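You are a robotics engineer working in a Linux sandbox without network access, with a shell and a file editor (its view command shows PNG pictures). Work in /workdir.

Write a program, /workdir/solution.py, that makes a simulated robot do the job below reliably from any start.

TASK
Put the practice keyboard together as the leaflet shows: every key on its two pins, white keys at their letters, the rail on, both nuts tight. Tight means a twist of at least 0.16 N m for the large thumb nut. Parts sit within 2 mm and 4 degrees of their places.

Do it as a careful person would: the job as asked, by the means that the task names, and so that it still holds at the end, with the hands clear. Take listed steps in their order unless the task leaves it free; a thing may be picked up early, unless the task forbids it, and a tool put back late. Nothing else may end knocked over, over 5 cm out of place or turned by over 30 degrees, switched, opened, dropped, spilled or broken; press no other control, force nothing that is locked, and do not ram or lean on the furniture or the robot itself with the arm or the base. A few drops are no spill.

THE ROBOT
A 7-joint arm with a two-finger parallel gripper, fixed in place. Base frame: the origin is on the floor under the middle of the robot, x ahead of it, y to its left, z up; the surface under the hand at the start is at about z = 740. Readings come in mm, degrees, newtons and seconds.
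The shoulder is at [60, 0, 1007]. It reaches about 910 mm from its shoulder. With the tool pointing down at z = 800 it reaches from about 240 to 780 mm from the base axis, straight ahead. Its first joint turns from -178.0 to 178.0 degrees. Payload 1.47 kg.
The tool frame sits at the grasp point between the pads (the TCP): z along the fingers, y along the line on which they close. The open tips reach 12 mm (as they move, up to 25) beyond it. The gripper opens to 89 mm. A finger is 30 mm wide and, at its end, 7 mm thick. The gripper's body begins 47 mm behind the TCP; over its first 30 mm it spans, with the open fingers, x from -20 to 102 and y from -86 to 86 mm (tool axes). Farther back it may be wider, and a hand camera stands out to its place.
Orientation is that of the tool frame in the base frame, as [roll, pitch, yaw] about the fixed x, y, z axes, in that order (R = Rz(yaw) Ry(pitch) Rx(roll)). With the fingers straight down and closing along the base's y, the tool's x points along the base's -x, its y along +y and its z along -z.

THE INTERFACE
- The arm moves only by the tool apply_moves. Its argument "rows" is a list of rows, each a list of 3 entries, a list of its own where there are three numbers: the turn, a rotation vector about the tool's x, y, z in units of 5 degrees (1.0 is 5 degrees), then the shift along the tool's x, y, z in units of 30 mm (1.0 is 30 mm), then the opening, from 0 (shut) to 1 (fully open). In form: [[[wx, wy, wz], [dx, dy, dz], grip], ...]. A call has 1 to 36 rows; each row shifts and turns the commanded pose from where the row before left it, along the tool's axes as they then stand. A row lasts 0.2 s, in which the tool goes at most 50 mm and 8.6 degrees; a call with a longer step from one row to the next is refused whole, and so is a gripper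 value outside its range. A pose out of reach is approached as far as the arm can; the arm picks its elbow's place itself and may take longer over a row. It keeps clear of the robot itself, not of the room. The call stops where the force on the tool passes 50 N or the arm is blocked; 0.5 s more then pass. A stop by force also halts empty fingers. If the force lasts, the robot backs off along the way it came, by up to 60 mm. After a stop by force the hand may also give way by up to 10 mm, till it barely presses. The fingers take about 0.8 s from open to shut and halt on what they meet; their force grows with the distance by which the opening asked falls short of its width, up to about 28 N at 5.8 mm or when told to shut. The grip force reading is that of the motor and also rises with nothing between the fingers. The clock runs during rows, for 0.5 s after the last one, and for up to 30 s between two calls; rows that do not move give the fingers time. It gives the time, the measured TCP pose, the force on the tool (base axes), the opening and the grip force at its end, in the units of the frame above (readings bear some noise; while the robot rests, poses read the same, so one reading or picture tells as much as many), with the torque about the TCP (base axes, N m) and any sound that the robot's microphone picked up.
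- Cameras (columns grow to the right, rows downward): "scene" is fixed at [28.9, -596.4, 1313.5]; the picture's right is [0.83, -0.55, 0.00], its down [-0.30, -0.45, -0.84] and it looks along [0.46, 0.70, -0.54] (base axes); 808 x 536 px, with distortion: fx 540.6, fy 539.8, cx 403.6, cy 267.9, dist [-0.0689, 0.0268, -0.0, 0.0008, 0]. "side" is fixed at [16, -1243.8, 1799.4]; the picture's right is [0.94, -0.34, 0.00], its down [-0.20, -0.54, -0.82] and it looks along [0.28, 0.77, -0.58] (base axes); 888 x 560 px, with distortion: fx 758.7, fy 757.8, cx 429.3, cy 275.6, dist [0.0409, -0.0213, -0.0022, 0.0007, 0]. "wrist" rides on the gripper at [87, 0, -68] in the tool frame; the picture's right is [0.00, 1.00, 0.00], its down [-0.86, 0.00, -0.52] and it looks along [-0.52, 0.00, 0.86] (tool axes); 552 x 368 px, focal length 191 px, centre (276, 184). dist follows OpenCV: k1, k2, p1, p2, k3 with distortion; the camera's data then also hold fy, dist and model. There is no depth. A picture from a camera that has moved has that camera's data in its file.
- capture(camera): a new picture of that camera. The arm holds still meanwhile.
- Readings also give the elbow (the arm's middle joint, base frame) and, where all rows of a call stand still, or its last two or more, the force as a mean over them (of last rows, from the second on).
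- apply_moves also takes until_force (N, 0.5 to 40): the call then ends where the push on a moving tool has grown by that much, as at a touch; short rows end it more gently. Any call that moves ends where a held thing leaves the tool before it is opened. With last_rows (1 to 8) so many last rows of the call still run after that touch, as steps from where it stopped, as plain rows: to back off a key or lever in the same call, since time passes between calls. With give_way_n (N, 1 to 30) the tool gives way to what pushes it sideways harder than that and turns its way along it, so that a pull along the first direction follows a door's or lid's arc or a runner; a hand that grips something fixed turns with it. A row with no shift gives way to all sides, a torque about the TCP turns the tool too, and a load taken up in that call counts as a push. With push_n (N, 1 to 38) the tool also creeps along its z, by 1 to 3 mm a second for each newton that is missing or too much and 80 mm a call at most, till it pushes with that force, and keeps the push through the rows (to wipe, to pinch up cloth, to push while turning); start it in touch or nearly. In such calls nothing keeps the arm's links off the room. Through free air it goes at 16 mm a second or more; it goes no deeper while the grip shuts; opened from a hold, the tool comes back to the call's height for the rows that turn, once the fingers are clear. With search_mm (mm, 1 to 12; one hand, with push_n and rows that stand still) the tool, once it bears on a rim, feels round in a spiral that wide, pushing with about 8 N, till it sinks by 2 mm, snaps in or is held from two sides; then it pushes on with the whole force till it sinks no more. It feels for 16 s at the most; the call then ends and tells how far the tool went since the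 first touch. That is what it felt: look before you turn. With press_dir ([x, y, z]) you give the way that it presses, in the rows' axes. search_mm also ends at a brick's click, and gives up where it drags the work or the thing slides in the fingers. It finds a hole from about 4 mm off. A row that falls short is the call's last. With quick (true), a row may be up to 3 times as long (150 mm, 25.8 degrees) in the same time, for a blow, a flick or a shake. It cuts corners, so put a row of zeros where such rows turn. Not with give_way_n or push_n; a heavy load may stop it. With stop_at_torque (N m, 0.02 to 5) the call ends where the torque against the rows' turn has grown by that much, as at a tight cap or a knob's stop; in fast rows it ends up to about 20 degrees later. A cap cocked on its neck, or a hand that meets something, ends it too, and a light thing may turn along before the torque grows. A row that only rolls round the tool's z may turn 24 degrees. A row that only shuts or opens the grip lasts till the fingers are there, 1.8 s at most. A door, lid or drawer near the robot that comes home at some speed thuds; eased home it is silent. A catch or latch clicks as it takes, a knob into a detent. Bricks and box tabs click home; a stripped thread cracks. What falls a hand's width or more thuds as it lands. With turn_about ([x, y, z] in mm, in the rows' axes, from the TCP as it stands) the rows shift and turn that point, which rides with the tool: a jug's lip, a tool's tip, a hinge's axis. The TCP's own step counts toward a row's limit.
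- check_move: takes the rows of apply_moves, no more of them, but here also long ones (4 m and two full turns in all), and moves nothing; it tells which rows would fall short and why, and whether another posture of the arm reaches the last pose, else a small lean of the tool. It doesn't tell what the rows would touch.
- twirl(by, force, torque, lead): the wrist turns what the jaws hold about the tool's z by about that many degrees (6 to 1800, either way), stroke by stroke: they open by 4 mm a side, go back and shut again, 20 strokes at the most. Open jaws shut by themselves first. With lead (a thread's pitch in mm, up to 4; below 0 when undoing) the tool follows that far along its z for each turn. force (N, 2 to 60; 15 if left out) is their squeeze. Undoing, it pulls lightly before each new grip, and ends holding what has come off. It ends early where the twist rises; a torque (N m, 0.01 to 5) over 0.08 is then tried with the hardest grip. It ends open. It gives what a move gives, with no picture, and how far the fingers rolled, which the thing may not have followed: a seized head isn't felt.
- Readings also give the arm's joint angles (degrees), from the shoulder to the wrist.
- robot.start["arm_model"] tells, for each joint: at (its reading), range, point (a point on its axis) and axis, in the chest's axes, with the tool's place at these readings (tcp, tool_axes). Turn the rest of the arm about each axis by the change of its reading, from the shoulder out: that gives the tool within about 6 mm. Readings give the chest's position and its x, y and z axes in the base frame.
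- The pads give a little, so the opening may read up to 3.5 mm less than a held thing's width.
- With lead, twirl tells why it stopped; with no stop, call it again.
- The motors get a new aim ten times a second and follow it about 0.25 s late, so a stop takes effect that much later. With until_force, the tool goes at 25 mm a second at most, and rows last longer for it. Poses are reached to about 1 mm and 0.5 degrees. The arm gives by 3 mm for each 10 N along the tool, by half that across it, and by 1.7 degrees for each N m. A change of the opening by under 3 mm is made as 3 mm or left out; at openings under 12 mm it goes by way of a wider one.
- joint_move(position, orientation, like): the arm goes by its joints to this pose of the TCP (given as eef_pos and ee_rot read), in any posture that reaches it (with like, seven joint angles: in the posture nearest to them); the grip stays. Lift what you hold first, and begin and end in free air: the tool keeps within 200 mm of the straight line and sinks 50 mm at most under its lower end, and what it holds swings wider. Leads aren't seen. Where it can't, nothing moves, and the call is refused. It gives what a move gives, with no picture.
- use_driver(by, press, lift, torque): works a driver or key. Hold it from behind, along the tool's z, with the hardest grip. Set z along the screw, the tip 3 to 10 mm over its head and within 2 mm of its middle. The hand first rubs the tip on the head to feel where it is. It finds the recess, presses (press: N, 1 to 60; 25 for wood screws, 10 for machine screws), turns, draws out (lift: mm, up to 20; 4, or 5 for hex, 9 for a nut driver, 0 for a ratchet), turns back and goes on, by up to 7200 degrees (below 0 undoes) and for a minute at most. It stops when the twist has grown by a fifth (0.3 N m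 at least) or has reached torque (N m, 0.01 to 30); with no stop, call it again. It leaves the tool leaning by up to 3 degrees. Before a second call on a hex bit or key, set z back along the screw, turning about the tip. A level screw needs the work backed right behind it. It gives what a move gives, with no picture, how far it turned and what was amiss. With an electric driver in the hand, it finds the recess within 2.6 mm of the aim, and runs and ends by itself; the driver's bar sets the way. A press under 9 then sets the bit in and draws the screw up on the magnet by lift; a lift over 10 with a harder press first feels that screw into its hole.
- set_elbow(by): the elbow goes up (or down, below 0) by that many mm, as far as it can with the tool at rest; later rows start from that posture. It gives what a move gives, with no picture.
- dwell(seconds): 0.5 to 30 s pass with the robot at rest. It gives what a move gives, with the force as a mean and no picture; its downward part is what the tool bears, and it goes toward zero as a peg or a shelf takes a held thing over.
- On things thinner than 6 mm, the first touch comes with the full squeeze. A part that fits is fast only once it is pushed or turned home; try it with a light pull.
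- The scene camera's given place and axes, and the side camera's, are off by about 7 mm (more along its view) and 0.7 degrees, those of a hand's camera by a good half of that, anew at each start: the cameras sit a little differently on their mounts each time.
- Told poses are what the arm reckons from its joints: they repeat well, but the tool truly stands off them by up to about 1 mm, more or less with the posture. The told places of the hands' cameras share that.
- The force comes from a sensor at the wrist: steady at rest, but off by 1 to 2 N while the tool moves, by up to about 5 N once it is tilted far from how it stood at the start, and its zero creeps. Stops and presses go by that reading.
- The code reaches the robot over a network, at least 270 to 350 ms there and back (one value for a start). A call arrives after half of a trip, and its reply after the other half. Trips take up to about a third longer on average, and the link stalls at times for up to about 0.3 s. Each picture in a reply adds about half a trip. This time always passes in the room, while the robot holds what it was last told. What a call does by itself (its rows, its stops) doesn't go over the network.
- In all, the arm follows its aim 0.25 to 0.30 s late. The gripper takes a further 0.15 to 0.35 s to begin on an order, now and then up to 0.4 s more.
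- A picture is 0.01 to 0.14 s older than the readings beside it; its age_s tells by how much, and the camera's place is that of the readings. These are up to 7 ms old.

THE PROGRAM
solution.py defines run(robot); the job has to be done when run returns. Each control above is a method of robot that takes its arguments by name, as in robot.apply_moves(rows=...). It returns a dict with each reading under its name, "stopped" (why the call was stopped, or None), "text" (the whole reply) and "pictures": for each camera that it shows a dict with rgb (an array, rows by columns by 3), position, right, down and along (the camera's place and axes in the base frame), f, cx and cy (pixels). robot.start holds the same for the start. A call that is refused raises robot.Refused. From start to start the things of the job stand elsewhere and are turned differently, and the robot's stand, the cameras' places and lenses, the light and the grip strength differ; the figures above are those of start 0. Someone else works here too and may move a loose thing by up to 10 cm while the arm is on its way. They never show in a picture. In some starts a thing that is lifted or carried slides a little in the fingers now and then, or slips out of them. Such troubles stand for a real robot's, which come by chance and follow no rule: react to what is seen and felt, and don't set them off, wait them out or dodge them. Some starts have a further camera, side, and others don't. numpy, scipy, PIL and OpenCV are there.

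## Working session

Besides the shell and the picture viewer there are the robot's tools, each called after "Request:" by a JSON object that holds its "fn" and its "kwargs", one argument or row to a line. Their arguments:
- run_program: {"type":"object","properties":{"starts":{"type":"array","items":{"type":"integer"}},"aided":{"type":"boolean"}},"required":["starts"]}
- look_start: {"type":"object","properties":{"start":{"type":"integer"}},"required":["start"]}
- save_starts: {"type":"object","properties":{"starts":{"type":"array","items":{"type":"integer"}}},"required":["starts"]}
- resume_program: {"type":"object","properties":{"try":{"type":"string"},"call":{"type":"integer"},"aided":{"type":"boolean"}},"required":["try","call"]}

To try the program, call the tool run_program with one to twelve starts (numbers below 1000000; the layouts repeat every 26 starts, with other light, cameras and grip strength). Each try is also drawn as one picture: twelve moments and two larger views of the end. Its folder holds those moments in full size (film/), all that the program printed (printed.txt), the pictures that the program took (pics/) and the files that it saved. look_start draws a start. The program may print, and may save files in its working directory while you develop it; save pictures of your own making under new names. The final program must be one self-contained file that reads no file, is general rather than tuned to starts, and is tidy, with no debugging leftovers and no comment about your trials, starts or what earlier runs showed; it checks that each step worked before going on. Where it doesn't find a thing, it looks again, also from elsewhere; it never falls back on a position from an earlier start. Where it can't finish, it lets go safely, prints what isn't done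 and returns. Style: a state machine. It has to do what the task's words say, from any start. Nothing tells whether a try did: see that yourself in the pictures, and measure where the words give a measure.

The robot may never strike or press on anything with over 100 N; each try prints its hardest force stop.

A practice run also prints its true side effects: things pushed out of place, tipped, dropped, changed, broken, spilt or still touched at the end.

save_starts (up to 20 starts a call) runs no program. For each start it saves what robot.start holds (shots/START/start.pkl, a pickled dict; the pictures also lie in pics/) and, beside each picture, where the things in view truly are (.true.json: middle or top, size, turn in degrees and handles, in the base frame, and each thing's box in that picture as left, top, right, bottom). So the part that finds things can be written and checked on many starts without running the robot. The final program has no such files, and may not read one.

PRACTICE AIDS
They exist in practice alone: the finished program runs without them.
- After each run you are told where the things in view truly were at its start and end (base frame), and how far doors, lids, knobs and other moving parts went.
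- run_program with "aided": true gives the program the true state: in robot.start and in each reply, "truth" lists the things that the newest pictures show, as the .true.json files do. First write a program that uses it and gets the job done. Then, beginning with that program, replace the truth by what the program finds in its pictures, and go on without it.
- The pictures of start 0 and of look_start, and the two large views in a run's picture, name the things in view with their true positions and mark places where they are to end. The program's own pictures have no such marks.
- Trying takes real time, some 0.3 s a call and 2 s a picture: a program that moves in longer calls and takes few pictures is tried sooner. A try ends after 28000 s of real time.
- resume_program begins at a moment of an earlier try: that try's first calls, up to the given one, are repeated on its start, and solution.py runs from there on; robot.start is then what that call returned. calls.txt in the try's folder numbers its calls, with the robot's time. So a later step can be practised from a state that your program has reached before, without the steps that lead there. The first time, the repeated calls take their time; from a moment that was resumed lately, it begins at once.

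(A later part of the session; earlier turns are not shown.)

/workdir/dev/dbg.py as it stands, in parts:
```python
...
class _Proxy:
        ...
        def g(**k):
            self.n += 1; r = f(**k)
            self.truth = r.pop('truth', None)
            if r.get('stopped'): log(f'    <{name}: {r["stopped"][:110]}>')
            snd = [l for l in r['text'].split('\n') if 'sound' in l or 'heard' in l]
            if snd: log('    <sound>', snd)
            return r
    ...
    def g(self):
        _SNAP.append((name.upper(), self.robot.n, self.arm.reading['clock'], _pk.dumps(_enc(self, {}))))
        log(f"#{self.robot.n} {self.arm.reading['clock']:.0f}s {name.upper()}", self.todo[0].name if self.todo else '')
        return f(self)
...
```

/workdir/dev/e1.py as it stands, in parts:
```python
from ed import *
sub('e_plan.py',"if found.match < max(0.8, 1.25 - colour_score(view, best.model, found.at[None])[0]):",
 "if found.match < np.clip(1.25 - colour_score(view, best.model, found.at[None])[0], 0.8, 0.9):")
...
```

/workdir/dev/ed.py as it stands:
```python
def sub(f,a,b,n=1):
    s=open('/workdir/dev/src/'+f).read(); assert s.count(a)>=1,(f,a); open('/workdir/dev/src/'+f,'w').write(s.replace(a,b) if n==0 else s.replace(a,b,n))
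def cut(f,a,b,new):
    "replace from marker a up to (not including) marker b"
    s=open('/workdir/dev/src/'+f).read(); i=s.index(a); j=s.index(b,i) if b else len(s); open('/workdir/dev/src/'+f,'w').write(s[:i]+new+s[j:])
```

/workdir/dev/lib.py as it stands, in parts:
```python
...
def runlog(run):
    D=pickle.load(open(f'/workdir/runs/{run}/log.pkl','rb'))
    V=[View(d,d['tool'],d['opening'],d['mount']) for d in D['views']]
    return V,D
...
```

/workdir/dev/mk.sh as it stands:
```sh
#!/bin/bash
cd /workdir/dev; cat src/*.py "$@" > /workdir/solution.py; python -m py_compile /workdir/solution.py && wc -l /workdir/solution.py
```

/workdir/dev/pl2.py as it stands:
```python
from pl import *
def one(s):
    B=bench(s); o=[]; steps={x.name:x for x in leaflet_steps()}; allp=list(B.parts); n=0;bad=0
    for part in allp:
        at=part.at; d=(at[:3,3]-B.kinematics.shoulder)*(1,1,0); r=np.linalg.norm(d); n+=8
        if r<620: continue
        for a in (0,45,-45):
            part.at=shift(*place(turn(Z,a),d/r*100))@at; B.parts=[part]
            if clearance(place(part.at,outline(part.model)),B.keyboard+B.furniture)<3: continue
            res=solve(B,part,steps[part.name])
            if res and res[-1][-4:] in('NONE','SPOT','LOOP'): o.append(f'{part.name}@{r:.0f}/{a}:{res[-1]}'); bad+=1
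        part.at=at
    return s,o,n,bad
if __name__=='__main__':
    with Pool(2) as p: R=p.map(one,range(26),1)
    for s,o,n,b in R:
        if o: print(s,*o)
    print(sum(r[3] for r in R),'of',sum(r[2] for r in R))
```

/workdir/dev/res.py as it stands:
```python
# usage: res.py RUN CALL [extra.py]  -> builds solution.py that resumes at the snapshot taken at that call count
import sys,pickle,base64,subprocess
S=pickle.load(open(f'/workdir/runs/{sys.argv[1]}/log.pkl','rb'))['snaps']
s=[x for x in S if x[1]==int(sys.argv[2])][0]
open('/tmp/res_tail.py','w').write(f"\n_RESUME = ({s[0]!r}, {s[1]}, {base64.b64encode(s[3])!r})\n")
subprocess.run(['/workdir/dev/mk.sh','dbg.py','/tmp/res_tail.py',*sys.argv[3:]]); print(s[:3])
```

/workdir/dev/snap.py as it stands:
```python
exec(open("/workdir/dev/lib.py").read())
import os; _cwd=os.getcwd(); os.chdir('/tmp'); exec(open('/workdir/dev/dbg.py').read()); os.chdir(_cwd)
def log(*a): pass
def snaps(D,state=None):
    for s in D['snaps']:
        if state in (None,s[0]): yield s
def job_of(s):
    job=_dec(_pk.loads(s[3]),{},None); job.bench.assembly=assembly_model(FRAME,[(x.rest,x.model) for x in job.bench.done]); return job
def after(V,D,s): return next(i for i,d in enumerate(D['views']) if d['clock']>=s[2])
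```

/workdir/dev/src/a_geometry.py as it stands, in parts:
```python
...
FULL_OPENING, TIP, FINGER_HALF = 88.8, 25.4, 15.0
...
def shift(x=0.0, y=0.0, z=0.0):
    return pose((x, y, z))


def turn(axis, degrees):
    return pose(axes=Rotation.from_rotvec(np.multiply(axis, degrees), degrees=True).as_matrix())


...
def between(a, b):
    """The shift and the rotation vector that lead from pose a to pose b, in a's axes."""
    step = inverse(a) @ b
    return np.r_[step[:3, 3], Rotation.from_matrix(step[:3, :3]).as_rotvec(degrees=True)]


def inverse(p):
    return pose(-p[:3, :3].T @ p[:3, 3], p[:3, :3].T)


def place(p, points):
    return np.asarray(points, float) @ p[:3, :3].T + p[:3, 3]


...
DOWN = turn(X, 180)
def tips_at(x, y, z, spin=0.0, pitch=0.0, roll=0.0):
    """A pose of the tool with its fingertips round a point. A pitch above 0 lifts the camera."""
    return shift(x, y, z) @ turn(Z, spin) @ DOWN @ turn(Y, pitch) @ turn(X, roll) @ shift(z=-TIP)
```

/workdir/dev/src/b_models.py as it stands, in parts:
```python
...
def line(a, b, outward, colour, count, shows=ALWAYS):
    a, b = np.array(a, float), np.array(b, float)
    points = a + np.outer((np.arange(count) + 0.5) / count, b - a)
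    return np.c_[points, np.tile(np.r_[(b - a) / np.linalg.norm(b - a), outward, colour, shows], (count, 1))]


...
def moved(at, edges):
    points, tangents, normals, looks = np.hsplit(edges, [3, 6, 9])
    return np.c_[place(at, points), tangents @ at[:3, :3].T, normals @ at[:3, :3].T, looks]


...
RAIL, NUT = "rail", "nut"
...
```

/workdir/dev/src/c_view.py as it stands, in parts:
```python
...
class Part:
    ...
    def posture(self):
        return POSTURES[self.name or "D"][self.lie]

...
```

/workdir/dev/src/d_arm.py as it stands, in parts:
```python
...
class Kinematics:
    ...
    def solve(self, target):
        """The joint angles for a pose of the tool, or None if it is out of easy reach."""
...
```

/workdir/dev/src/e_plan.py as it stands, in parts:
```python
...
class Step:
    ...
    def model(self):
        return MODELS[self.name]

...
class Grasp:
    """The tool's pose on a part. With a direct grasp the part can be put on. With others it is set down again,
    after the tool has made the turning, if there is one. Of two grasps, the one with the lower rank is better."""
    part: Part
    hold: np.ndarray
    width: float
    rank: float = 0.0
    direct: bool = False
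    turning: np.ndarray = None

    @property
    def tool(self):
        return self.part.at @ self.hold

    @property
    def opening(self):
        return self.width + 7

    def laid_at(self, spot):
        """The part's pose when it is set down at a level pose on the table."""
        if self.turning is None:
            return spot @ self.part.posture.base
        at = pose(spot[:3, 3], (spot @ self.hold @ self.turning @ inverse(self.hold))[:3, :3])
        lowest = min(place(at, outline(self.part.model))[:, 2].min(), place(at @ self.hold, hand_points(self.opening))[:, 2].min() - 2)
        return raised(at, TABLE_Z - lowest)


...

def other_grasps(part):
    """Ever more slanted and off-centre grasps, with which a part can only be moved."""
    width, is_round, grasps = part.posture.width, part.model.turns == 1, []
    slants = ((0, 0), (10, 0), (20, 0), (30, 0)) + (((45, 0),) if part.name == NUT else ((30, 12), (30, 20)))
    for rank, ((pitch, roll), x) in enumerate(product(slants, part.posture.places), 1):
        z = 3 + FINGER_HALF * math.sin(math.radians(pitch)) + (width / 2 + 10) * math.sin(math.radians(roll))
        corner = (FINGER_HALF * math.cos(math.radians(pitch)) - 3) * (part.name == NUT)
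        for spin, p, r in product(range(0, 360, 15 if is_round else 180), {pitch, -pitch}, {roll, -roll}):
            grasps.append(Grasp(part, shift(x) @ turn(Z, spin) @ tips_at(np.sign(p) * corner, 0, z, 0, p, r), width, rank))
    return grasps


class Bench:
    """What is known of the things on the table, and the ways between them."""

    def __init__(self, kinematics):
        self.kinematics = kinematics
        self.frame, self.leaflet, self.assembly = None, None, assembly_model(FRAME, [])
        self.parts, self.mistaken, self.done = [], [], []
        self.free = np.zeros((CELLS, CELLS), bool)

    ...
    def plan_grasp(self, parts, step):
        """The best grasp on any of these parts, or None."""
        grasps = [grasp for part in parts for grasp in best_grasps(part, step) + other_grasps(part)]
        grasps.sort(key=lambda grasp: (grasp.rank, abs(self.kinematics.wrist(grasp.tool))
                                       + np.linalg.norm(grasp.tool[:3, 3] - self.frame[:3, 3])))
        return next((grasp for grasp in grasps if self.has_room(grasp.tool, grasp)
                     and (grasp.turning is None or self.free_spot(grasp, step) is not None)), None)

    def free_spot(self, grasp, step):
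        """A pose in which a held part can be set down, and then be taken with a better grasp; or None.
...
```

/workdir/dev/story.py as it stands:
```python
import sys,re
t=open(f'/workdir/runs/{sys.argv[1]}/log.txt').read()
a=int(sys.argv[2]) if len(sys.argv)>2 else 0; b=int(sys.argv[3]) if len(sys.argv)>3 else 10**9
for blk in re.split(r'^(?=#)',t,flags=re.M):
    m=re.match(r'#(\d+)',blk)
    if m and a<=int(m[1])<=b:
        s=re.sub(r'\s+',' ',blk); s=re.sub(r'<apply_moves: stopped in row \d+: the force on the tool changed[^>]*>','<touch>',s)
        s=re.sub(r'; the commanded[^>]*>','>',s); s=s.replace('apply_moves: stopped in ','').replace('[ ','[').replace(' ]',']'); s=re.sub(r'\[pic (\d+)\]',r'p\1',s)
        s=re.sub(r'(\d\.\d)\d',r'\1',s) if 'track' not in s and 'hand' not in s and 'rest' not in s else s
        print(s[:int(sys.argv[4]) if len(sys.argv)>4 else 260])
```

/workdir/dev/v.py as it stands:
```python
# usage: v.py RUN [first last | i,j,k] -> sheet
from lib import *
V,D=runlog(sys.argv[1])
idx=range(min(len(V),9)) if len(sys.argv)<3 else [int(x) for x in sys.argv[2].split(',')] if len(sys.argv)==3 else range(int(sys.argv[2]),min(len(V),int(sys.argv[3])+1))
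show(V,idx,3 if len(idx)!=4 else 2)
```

```bash
cd /workdir/dev; cat > e5.py <<'E'
from ed import *
sub('e_plan.py','''Of two grasps, the one with the lower rank is better."""''','''Of two grasps, the one with the lower rank is better.
    With a skew, the tool comes down turned by that much, and the closing fingers swing the part into line."""''')
sub('e_plan.py','''    turning: np.ndarray = None

    @property
    def tool(self):
        return self.part.at @ self.hold

    @property
    def opening(self):
        return self.width + 7
''','''    turning: np.ndarray = None
    skew: float = 0.0

    @property
    def tool(self):
        tips = shift(*place(self.hold, TIP * Z))
        return self.part.at @ tips @ turn(Z, self.skew) @ inverse(tips) @ self.hold

    @property
    def opening(self):
        return self.width + 7 + 0.8 * abs(self.skew)
''')
cut('e_plan.py',"def other_grasps","class Bench",'''def other_grasps(part):
    """Ever more slanted, off-centre and skewed grasps, with which a part can only be moved."""
    width, is_round, grasps = part.posture.width, part.model.turns == 1, []
    slants = [(pitch, 0, 0) for pitch in (0, 10, 20, 30)]
    slants += [(45, 0, 0), (58, 0, 0)] if part.name == NUT else [(30, 12, 0), (30, 20, 0), (45, 12, 0), (45, 12, 30), (55, 20, 35)]
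    for rank, ((pitch, roll, skew), x) in enumerate(product(slants, part.posture.places), 1):
        z = 3 + FINGER_HALF * math.sin(math.radians(pitch)) + (width / 2 + 10 + 0.4 * skew) * math.sin(math.radians(roll))
        corner = (FINGER_HALF * math.cos(math.radians(pitch)) - 3) * (part.name == NUT)
        for spin, p, r, s in product(range(0, 360, 15 if is_round else 180), {pitch, -pitch}, {roll, -roll}, {skew, -skew}):
            hold = shift(x) @ turn(Z, spin) @ tips_at(np.sign(p) * corner, 0, z, 0, p, r)
            grasps.append(Grasp(part, hold, width, rank, skew=s))
    return grasps


''')
E
python e5.py; time python pl2.py; cat > t4.py <<'E'
exec(open('snap.py').read())
V,D=runlog('032_start17')
s=[x for x in D['snaps'] if x[0]=='CHOOSE' and x[1]==141][-1]; job=job_of(s); b=job.bench; k=b.kinematics
import time; t=time.time(); g=b.plan_grasp([p for p in b.parts if p.name=='D'],job.step); print(time.time()-t)
if g: print(g.rank,g.skew,between(DOWN,g.hold),place(g.hold,TIP*Z),k.solve(g.tool), b.free_spot(g,job.step))
E
python t4.py
```

```text
2 rail@795/0:NONE nut@721/-45:NONE nut@716/45:NONE
5 nut@798/0:NONE nut@798/-45:NONE
7 nut@698/45:NONE
9 nut@775/0:NONE
19 nut@791/0:NONE
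22 nut@715/45:NONE
9 of 3120
1.4594531059265137
37 30 [-47.57   5.28 -37.04  11.38  44.83  -4.71] [-30.     0.    19.47] [ 50.5   76.93   0.    43.34 -43.39  20.49  67.  ] [[  1.    -0.06   0.   454.65]
 [  0.06   1.     0.   447.  ]
 [  0.     0.     1.   740.  ]
 [  0.     0.     0.     1.  ]]
real	0m57.584s
user	1m52.712s
sys	0m0.381s
```

```bash
cd /workdir/dev; cat x1.py; python res.py 032_start17 141 x1.py
```

```text
def experiment(job):
    global MOST_GRASPS
    MOST_GRASPS = job.spent[State.CHOOSE] + 9
    job.todo = job.todo[:1]
    job.run(State[_RESUME[0]])
1622 /workdir/solution.py
('CHOOSE', 141, 270.0)
```

Request:
{"fn": "resume_program", "kwargs": {
  "try": "032_start17",
  "call": 141,
  "aided": true
}}

```text
start 17: the program ran to its end; ended at 456 s after 85 calls; force stops 0; side effects: none; picture: runs/037_start17/film.png
truly, at the start (base frame, mm): key frame middle [457.0, 76.0, 779.0], turned -87.0 degrees; white c key middle [430.0, -202.0, 753.0], turned -93.0 degrees; black key middle [450.0, 277.0, 755.0], turned -90.0 degrees; white d key middle [583.0, 573.0, 753.0], turned -107.0 degrees; black key middle [460.0, -349.0, 755.0], turned -100.0 degrees; white e key middle [412.0, 392.0, 753.0], turned -87.0 degrees; white f key middle [427.0, -290.0, 753.0], turned -93.0 degrees; black key middle [385.0, -99.0, 755.0], turned -82.0 degrees; white g key middle [437.0, 234.0, 753.0], turned -94.0 degrees; black key middle [450.0, -241.0, 755.0], turned -90.0 degrees; white a key middle [441.0, -150.0, 753.0], turned -91.0 degrees; black key middle [389.0, 465.0, 755.0], turned -77.0 degrees; white b key middle [427.0, 327.0, 753.0], turned -86.0 degrees; key stop rail middle [629.0, 398.0, 747.0], turned 103.0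 degrees; large thumb nut middle [648.0, -18.0, 746.0], turned 115.0 degrees; large thumb nut middle [684.0, -163.0, 746.0], turned -79.0 degrees
truly, at the end (base frame, mm): key frame middle [457.0, 76.0, 779.0], turned -87.0 degrees; white c key middle [456.0, 146.0, 781.0], turned -87.0 degrees; black key middle [483.0, 110.0, 783.0], turned -87.0 degrees; white d key middle [648.0, 676.0, 753.0], turned -85.0 degrees; black key middle [489.0, 15.0, 783.0], turned -87.0 degrees; white e key middle [412.0, 392.0, 753.0], turned -87.0 degrees; white f key middle [427.0, -290.0, 753.0], turned -93.0 degrees; black key middle [482.0, 139.0, 783.0], turned -87.0 degrees; white g key middle [437.0, 234.0, 753.0], turned -94.0 degrees; black key middle [486.0, 69.0, 783.0], turned -87.0 degrees; white a key middle [441.0, -150.0, 753.0], turned -91.0 degrees; black key middle [487.0, 42.0, 783.0], turned -87.0 degrees; white b key middle [427.0, 327.0, 753.0], turned -86.0 degrees; key stop rail middle [629.0, 398.0, 747.0], turned 103.0 degrees; large thumb nut middle [648.0, -18.0, 746.0], turned 115.0 degrees; large thumb nut middle [684.0, -163.0, 746.0], turned -79.0 degrees
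Not done: D key
```

```bash
cd /workdir/dev; R=$(basename $(ls -d ../runs/0*_start17 | tail -1)); python story.py $R 0 999 300
```

```text
#141 270s CHOOSE D grasp 37 0 [-47.5 5.2 -37.0 11.3 44.8 -4.7] [230.0 560.4 -19.1] 
#141 270s APPROACH D p0 confirm 0:93/87/114 [0.7 -1.0 -0.0] 124 
#144 276s PICK D down True [0.16 -0.19 0.4 0.02 0.19 -0.06] 44.1 p1 track [-0.01 0.14 0.08] 0.96 1.0 96 <row 2: the held thing left the tool> grip 0.0 22.6 [0.2 0.6 2.3] 
#150 286s LOOK_AROUND D p2 F[-42, -360, -6]3.3 rail[189, 311, 100]3.3 nut[184, -105, -4]3.3 nut[212, -251, -4]3.3 A[-20, -228, -4]3.3 B[-6, 247, 1]3.3 G[-1, 159, -7]3.3 E[-19, 313, -1]3.3 nut[240, 574, -4]2.5 
#154 292s CHOOSE D 
#154 292s SURVEY D p3 p4 p5 p6 p7 leaflet [262. -1. -7.] F[-42, -360, -6]3.3 rail[189, 311, 100]3.3 nut[184, -105, -4]3.3 nut[212, -251, -4]3.3 A[-20, -228, -4]3.3 B[-6, 247, 1]3.3 G[-1, 159, -7]3.3 E[-19, 313, -1]3.3 nut[240, 574, -4]2.5 
#169 328s CHOOSE D 
#169 328s SURVEY D p8 p9 p10 p11 p12 leaflet [262. -1. -7.] F[-42, -360, -6]3.3 rail[189, 311, 100]3.3 nut[184, -105, -4]3.3 nut[212, -251, -4]3.3 A[-20, -228, -4]3.3 B[-6, 247, 1]3.3 G[-1, 159, -7]3.3 D[231, 572, -11]3.3 E[-19, 313, -1]3.3 
#184 363s CHOOSE D grasp 37 0 [-47.5 5.2 -37.0 11.3 44.8 -4.7] [230.5 571.5 -10.8] 
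#184 363s APPROACH D p13 confirm 0:96/100/123 [1.9 0.8 0.0] 129 
#187 376s PICK D down True [0.22 -0.22 0.61 -0.2 -0.1 0.02] 44.1 p14 track [0.17 -0.11 0.05] 0.99 1.0 99 grip 0.0 22.5 [0.7 2.1 8.6] 
#193 386s LOOK_AROUND D p15 F[-42, -360, -6]3.3 rail[189, 311, 100]3.3 nut[184, -105, -4]3.3 nut[212, -251, -4]3.3 A[-20, -228, -4]3.3 B[-6, 247, 1]3.3 G[-1, 159, -7]3.3 D[233, 572, -11]3.3 E[-19, 313, -1]3.3 
#197 393s CHOOSE D grasp 37 0 [-47.5 5.2 -37.0 11.3 44.8 -4.7] [232.6 571.8 -10.7] 
#197 393s APPROACH D p16 confirm 0:99/100/136 [1.7 5.0 4.3] 138 
#200 400s PICK D down True [0.23 0.1 -0.03 0.07 0.03 0.13] 44.1 p17 track [0.04 0.23 0.14] 0.98 1.0 98 grip 0.0 21.9 [-0.4 -0.7 8.7] 
#206 412s LOOK_AROUND D p18 F[-42, -360, -6]3.3 rail[189, 311, 100]3.3 nut[184, -105, -4]3.3 nut[212, -251, -4]3.3 A[-20, -228, -4]3.3 B[-6, 247, 1]3.3 G[-1, 159, -7]3.3 E[-19, 313, -1]3.3 
#210 418s CHOOSE D 
#210 418s SURVEY D p19 p20 p21 p22 p23 leaflet [262. -1. -7.] F[-42, -360, -6]3.3 rail[189, 311, 100]3.3 nut[184, -105, -4]3.3 nut[212, -251, -4]3.3 A[-20, -228, -4]3.3 B[-6, 247, 1]3.3 G[-1, 159, -7]3.3 E[-19, 313, -1]3.3 
#225 453s CHOOSE D 
#225 453s SURVEY D 
#225 453s RETREAT D 
```

```bash
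cd /workdir/dev; python v.py 037_start17 13,14,15,17
```

```text
(no output)
```

View /workdir/v/a.png

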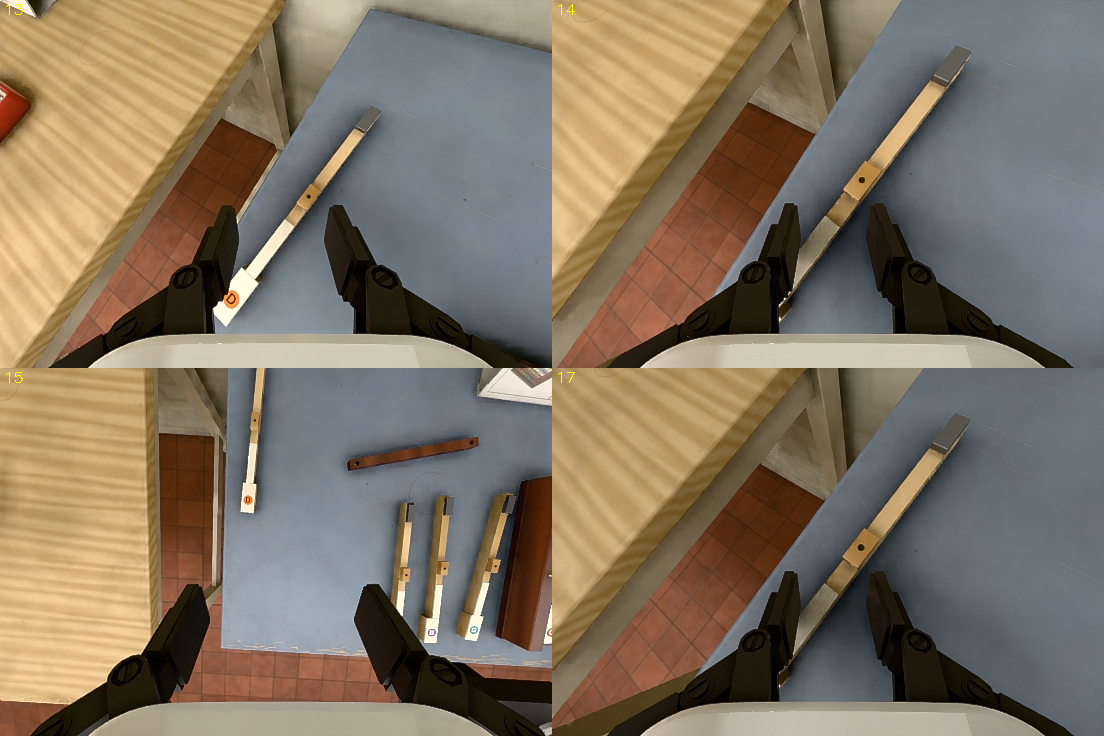

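```bash
cd /workdir/dev; cat > e6.py <<'E'
from ed import *
sub('e_plan.py',"(45, 12, 0), (45, 12, 30), (55, 20, 35)]","(45, 12, 0), (45, 0, 30), (45, 0, 45)]")
sub('e_plan.py',"(width / 2 + 10 + 0.4 * skew)","(width / 2 + 10)")
E
python e6.py; python t4.py; sed -i 's/+ 9$/+ 4/' x1.py; python res.py 032_start17 141 x1.py; sed -i 's/+ 4$/+ 9/' x1.py
```

```text
1.669865369796753
44 45 [-77.96   0.   -31.57   0.    45.    -0.  ] [-60.     0.    13.61] [ 52.93  74.22   0.    47.64 -47.58  22.56  62.48] [[  1.    -0.06   0.   454.65]
 [  0.06   1.     0.   447.  ]
 [  0.     0.     1.   740.  ]
 [  0.     0.     0.     1.  ]]
1622 /workdir/solution.py
('CHOOSE', 141, 270.0)
```

Request:
{"fn": "resume_program", "kwargs": {
  "try": "032_start17",
  "call": 141,
  "aided": true
}}

```text
start 17: the program ran to its end; ended at 350 s after 40 calls; force stops 0; side effects: none; picture: runs/038_start17/film.png
truly, at the start (base frame, mm): key frame middle [457.0, 76.0, 779.0], turned -87.0 degrees; white c key middle [430.0, -202.0, 753.0], turned -93.0 degrees; black key middle [450.0, 277.0, 755.0], turned -90.0 degrees; white d key middle [583.0, 573.0, 753.0], turned -107.0 degrees; black key middle [460.0, -349.0, 755.0], turned -100.0 degrees; white e key middle [412.0, 392.0, 753.0], turned -87.0 degrees; white f key middle [427.0, -290.0, 753.0], turned -93.0 degrees; black key middle [385.0, -99.0, 755.0], turned -82.0 degrees; white g key middle [437.0, 234.0, 753.0], turned -94.0 degrees; black key middle [450.0, -241.0, 755.0], turned -90.0 degrees; white a key middle [441.0, -150.0, 753.0], turned -91.0 degrees; black key middle [389.0, 465.0, 755.0], turned -77.0 degrees; white b key middle [427.0, 327.0, 753.0], turned -86.0 degrees;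 key stop rail middle [629.0, 398.0, 747.0], turned 103.0 degrees; large thumb nut middle [648.0, -18.0, 746.0], turned 115.0 degrees; large thumb nut middle [684.0, -163.0, 746.0], turned -79.0 degrees
truly, at the end (base frame, mm): key frame middle [457.0, 76.0, 779.0], turned -87.0 degrees; white c key middle [456.0, 146.0, 781.0], turned -87.0 degrees; black key middle [483.0, 110.0, 783.0], turned -87.0 degrees; white d key middle [457.0, 123.0, 781.0], turned -87.0 degrees; black key middle [489.0, 15.0, 783.0], turned -87.0 degrees; white e key middle [412.0, 392.0, 753.0], turned -87.0 degrees; white f key middle [427.0, -290.0, 753.0], turned -93.0 degrees; black key middle [482.0, 139.0, 783.0], turned -87.0 degrees; white g key middle [437.0, 234.0, 753.0], turned -94.0 degrees; black key middle [486.0, 69.0, 783.0], turned -87.0 degrees; white a key middle [441.0, -150.0, 753.0], turned -91.0 degrees; black key middle [487.0, 42.0, 783.0], turned -87.0 degrees; white b key middle [427.0, 327.0, 753.0], turned -86.0 degrees; key stop rail middle [629.0, 398.0, 747.0], turned 103.0 degrees; large thumb nut middle [648.0, -18.0, 746.0], turned 115.0 degrees; large thumb nut middle [684.0, -163.0, 746.0], turned -79.0 degrees
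```

```bash
cd /workdir/dev; R=$(basename $(ls -d ../runs/0*_start17 | tail -1)); python story.py $R 0 999 200
```

```text
#141 270s CHOOSE D grasp 44 0 [-77.9 0. -31.5 0. 45. -0.] [230.0 560.4 -19.1] 
#141 270s APPROACH D p0 confirm 0:100/100/145 [0.3 -0.8 -0.0] 145 
#144 276s PICK D down False [6.2 -0.1 -2.7 0.1 0.5 0.1] 56.0 
#147 282s LOOK_AROUND D p1 F[-42, -360, -6]3.3 rail[189, 311, 100]3.3 nut[184, -105, -4]3.3 nut[212, -251, -4]3.3 A[-20, -228, -4]3.3 B[-6, 247, 1]3.3 G[-1, 159, -7]3.3 E[-19, 313, -1]3.3 D[230, 560, 
#151 288s CHOOSE D grasp 42 0 [-47.9 0. -31.5 0. 45. -0.] [230.0 559.5 -19.2] 
#151 288s APPROACH D p2 confirm 0:100/100/125 [-0.6 -0.9 0.5] 125 
#154 296s PICK D down True [1.61 -0.09 -0.99 0.07 0. 0.23] 56.0 p3 track [0.53 -2.77 1.63] 0.92 0.67 98 grip 12.5 27.7 [0. -0.3 5.9] 
#159 304s SET_DOWN D brought 12.5 [0.4 0.5 0.2] [19.8 368.8 32.3] <touch> set [20. 370. 0.] [-0.5 0.7 0.3 0.2 0. 0.0] 0.2973860298127875 [0.1 0.5 1.1] 11.9 
#163 317s CHOOSE D grasp 0.0 0 [-2. 0. -44.4 0. 0. 0.] [20. 370. 0.] 
#163 317s APPROACH D p4 confirm 0:98/92/148 [-1.7 0.8 -0.1] 151 
#167 324s PICK D down True [-0.31 0.03 0. -0.1 0.1 -0.09] 19.7 p5 track [0.61 0.02 -0.01] 0.93 0.94 134 grip 12.5 27.3 [0.5 0.9 0.8] 
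#172 331s CARRY D brought 12.5 [0.6 0.8 0.3] [12. 46.7 68.6] 
#173 337s ALIGN D p6 hand [0.07 0.2 0.09 -0.14 0.28 0.11] 0.95 0.97 126 frame [0.13 -0.28 0.48 -0.09 -0.14 -0.04] 0.88 0.88 552 
#174 337s PUT_ON D over [0.1 -0.2 27.1 0.0 0.1 0.1] insert [0.0 0.1 -0.2 0.0 0.0 0.0] [0.8 1. 0.9] [-0.1, 0.0, 0.0] 11.9 
#177 343s CHECK D p7 frame [-0.32 0.01 0.55 0.05 -0.11 -0.01] 0.93 0.9 698 rest [0.27 0.16 0.53 -0.22 0.21 0.16] [0.27 -0.11 0.89] 0.99 0.97 149 
#180 347s CHOOSE 
#180 347s RETREAT 
```

```bash
cd /workdir/dev; ./mk.sh dbg.py
```

```text
1613 /workdir/solution.py
```

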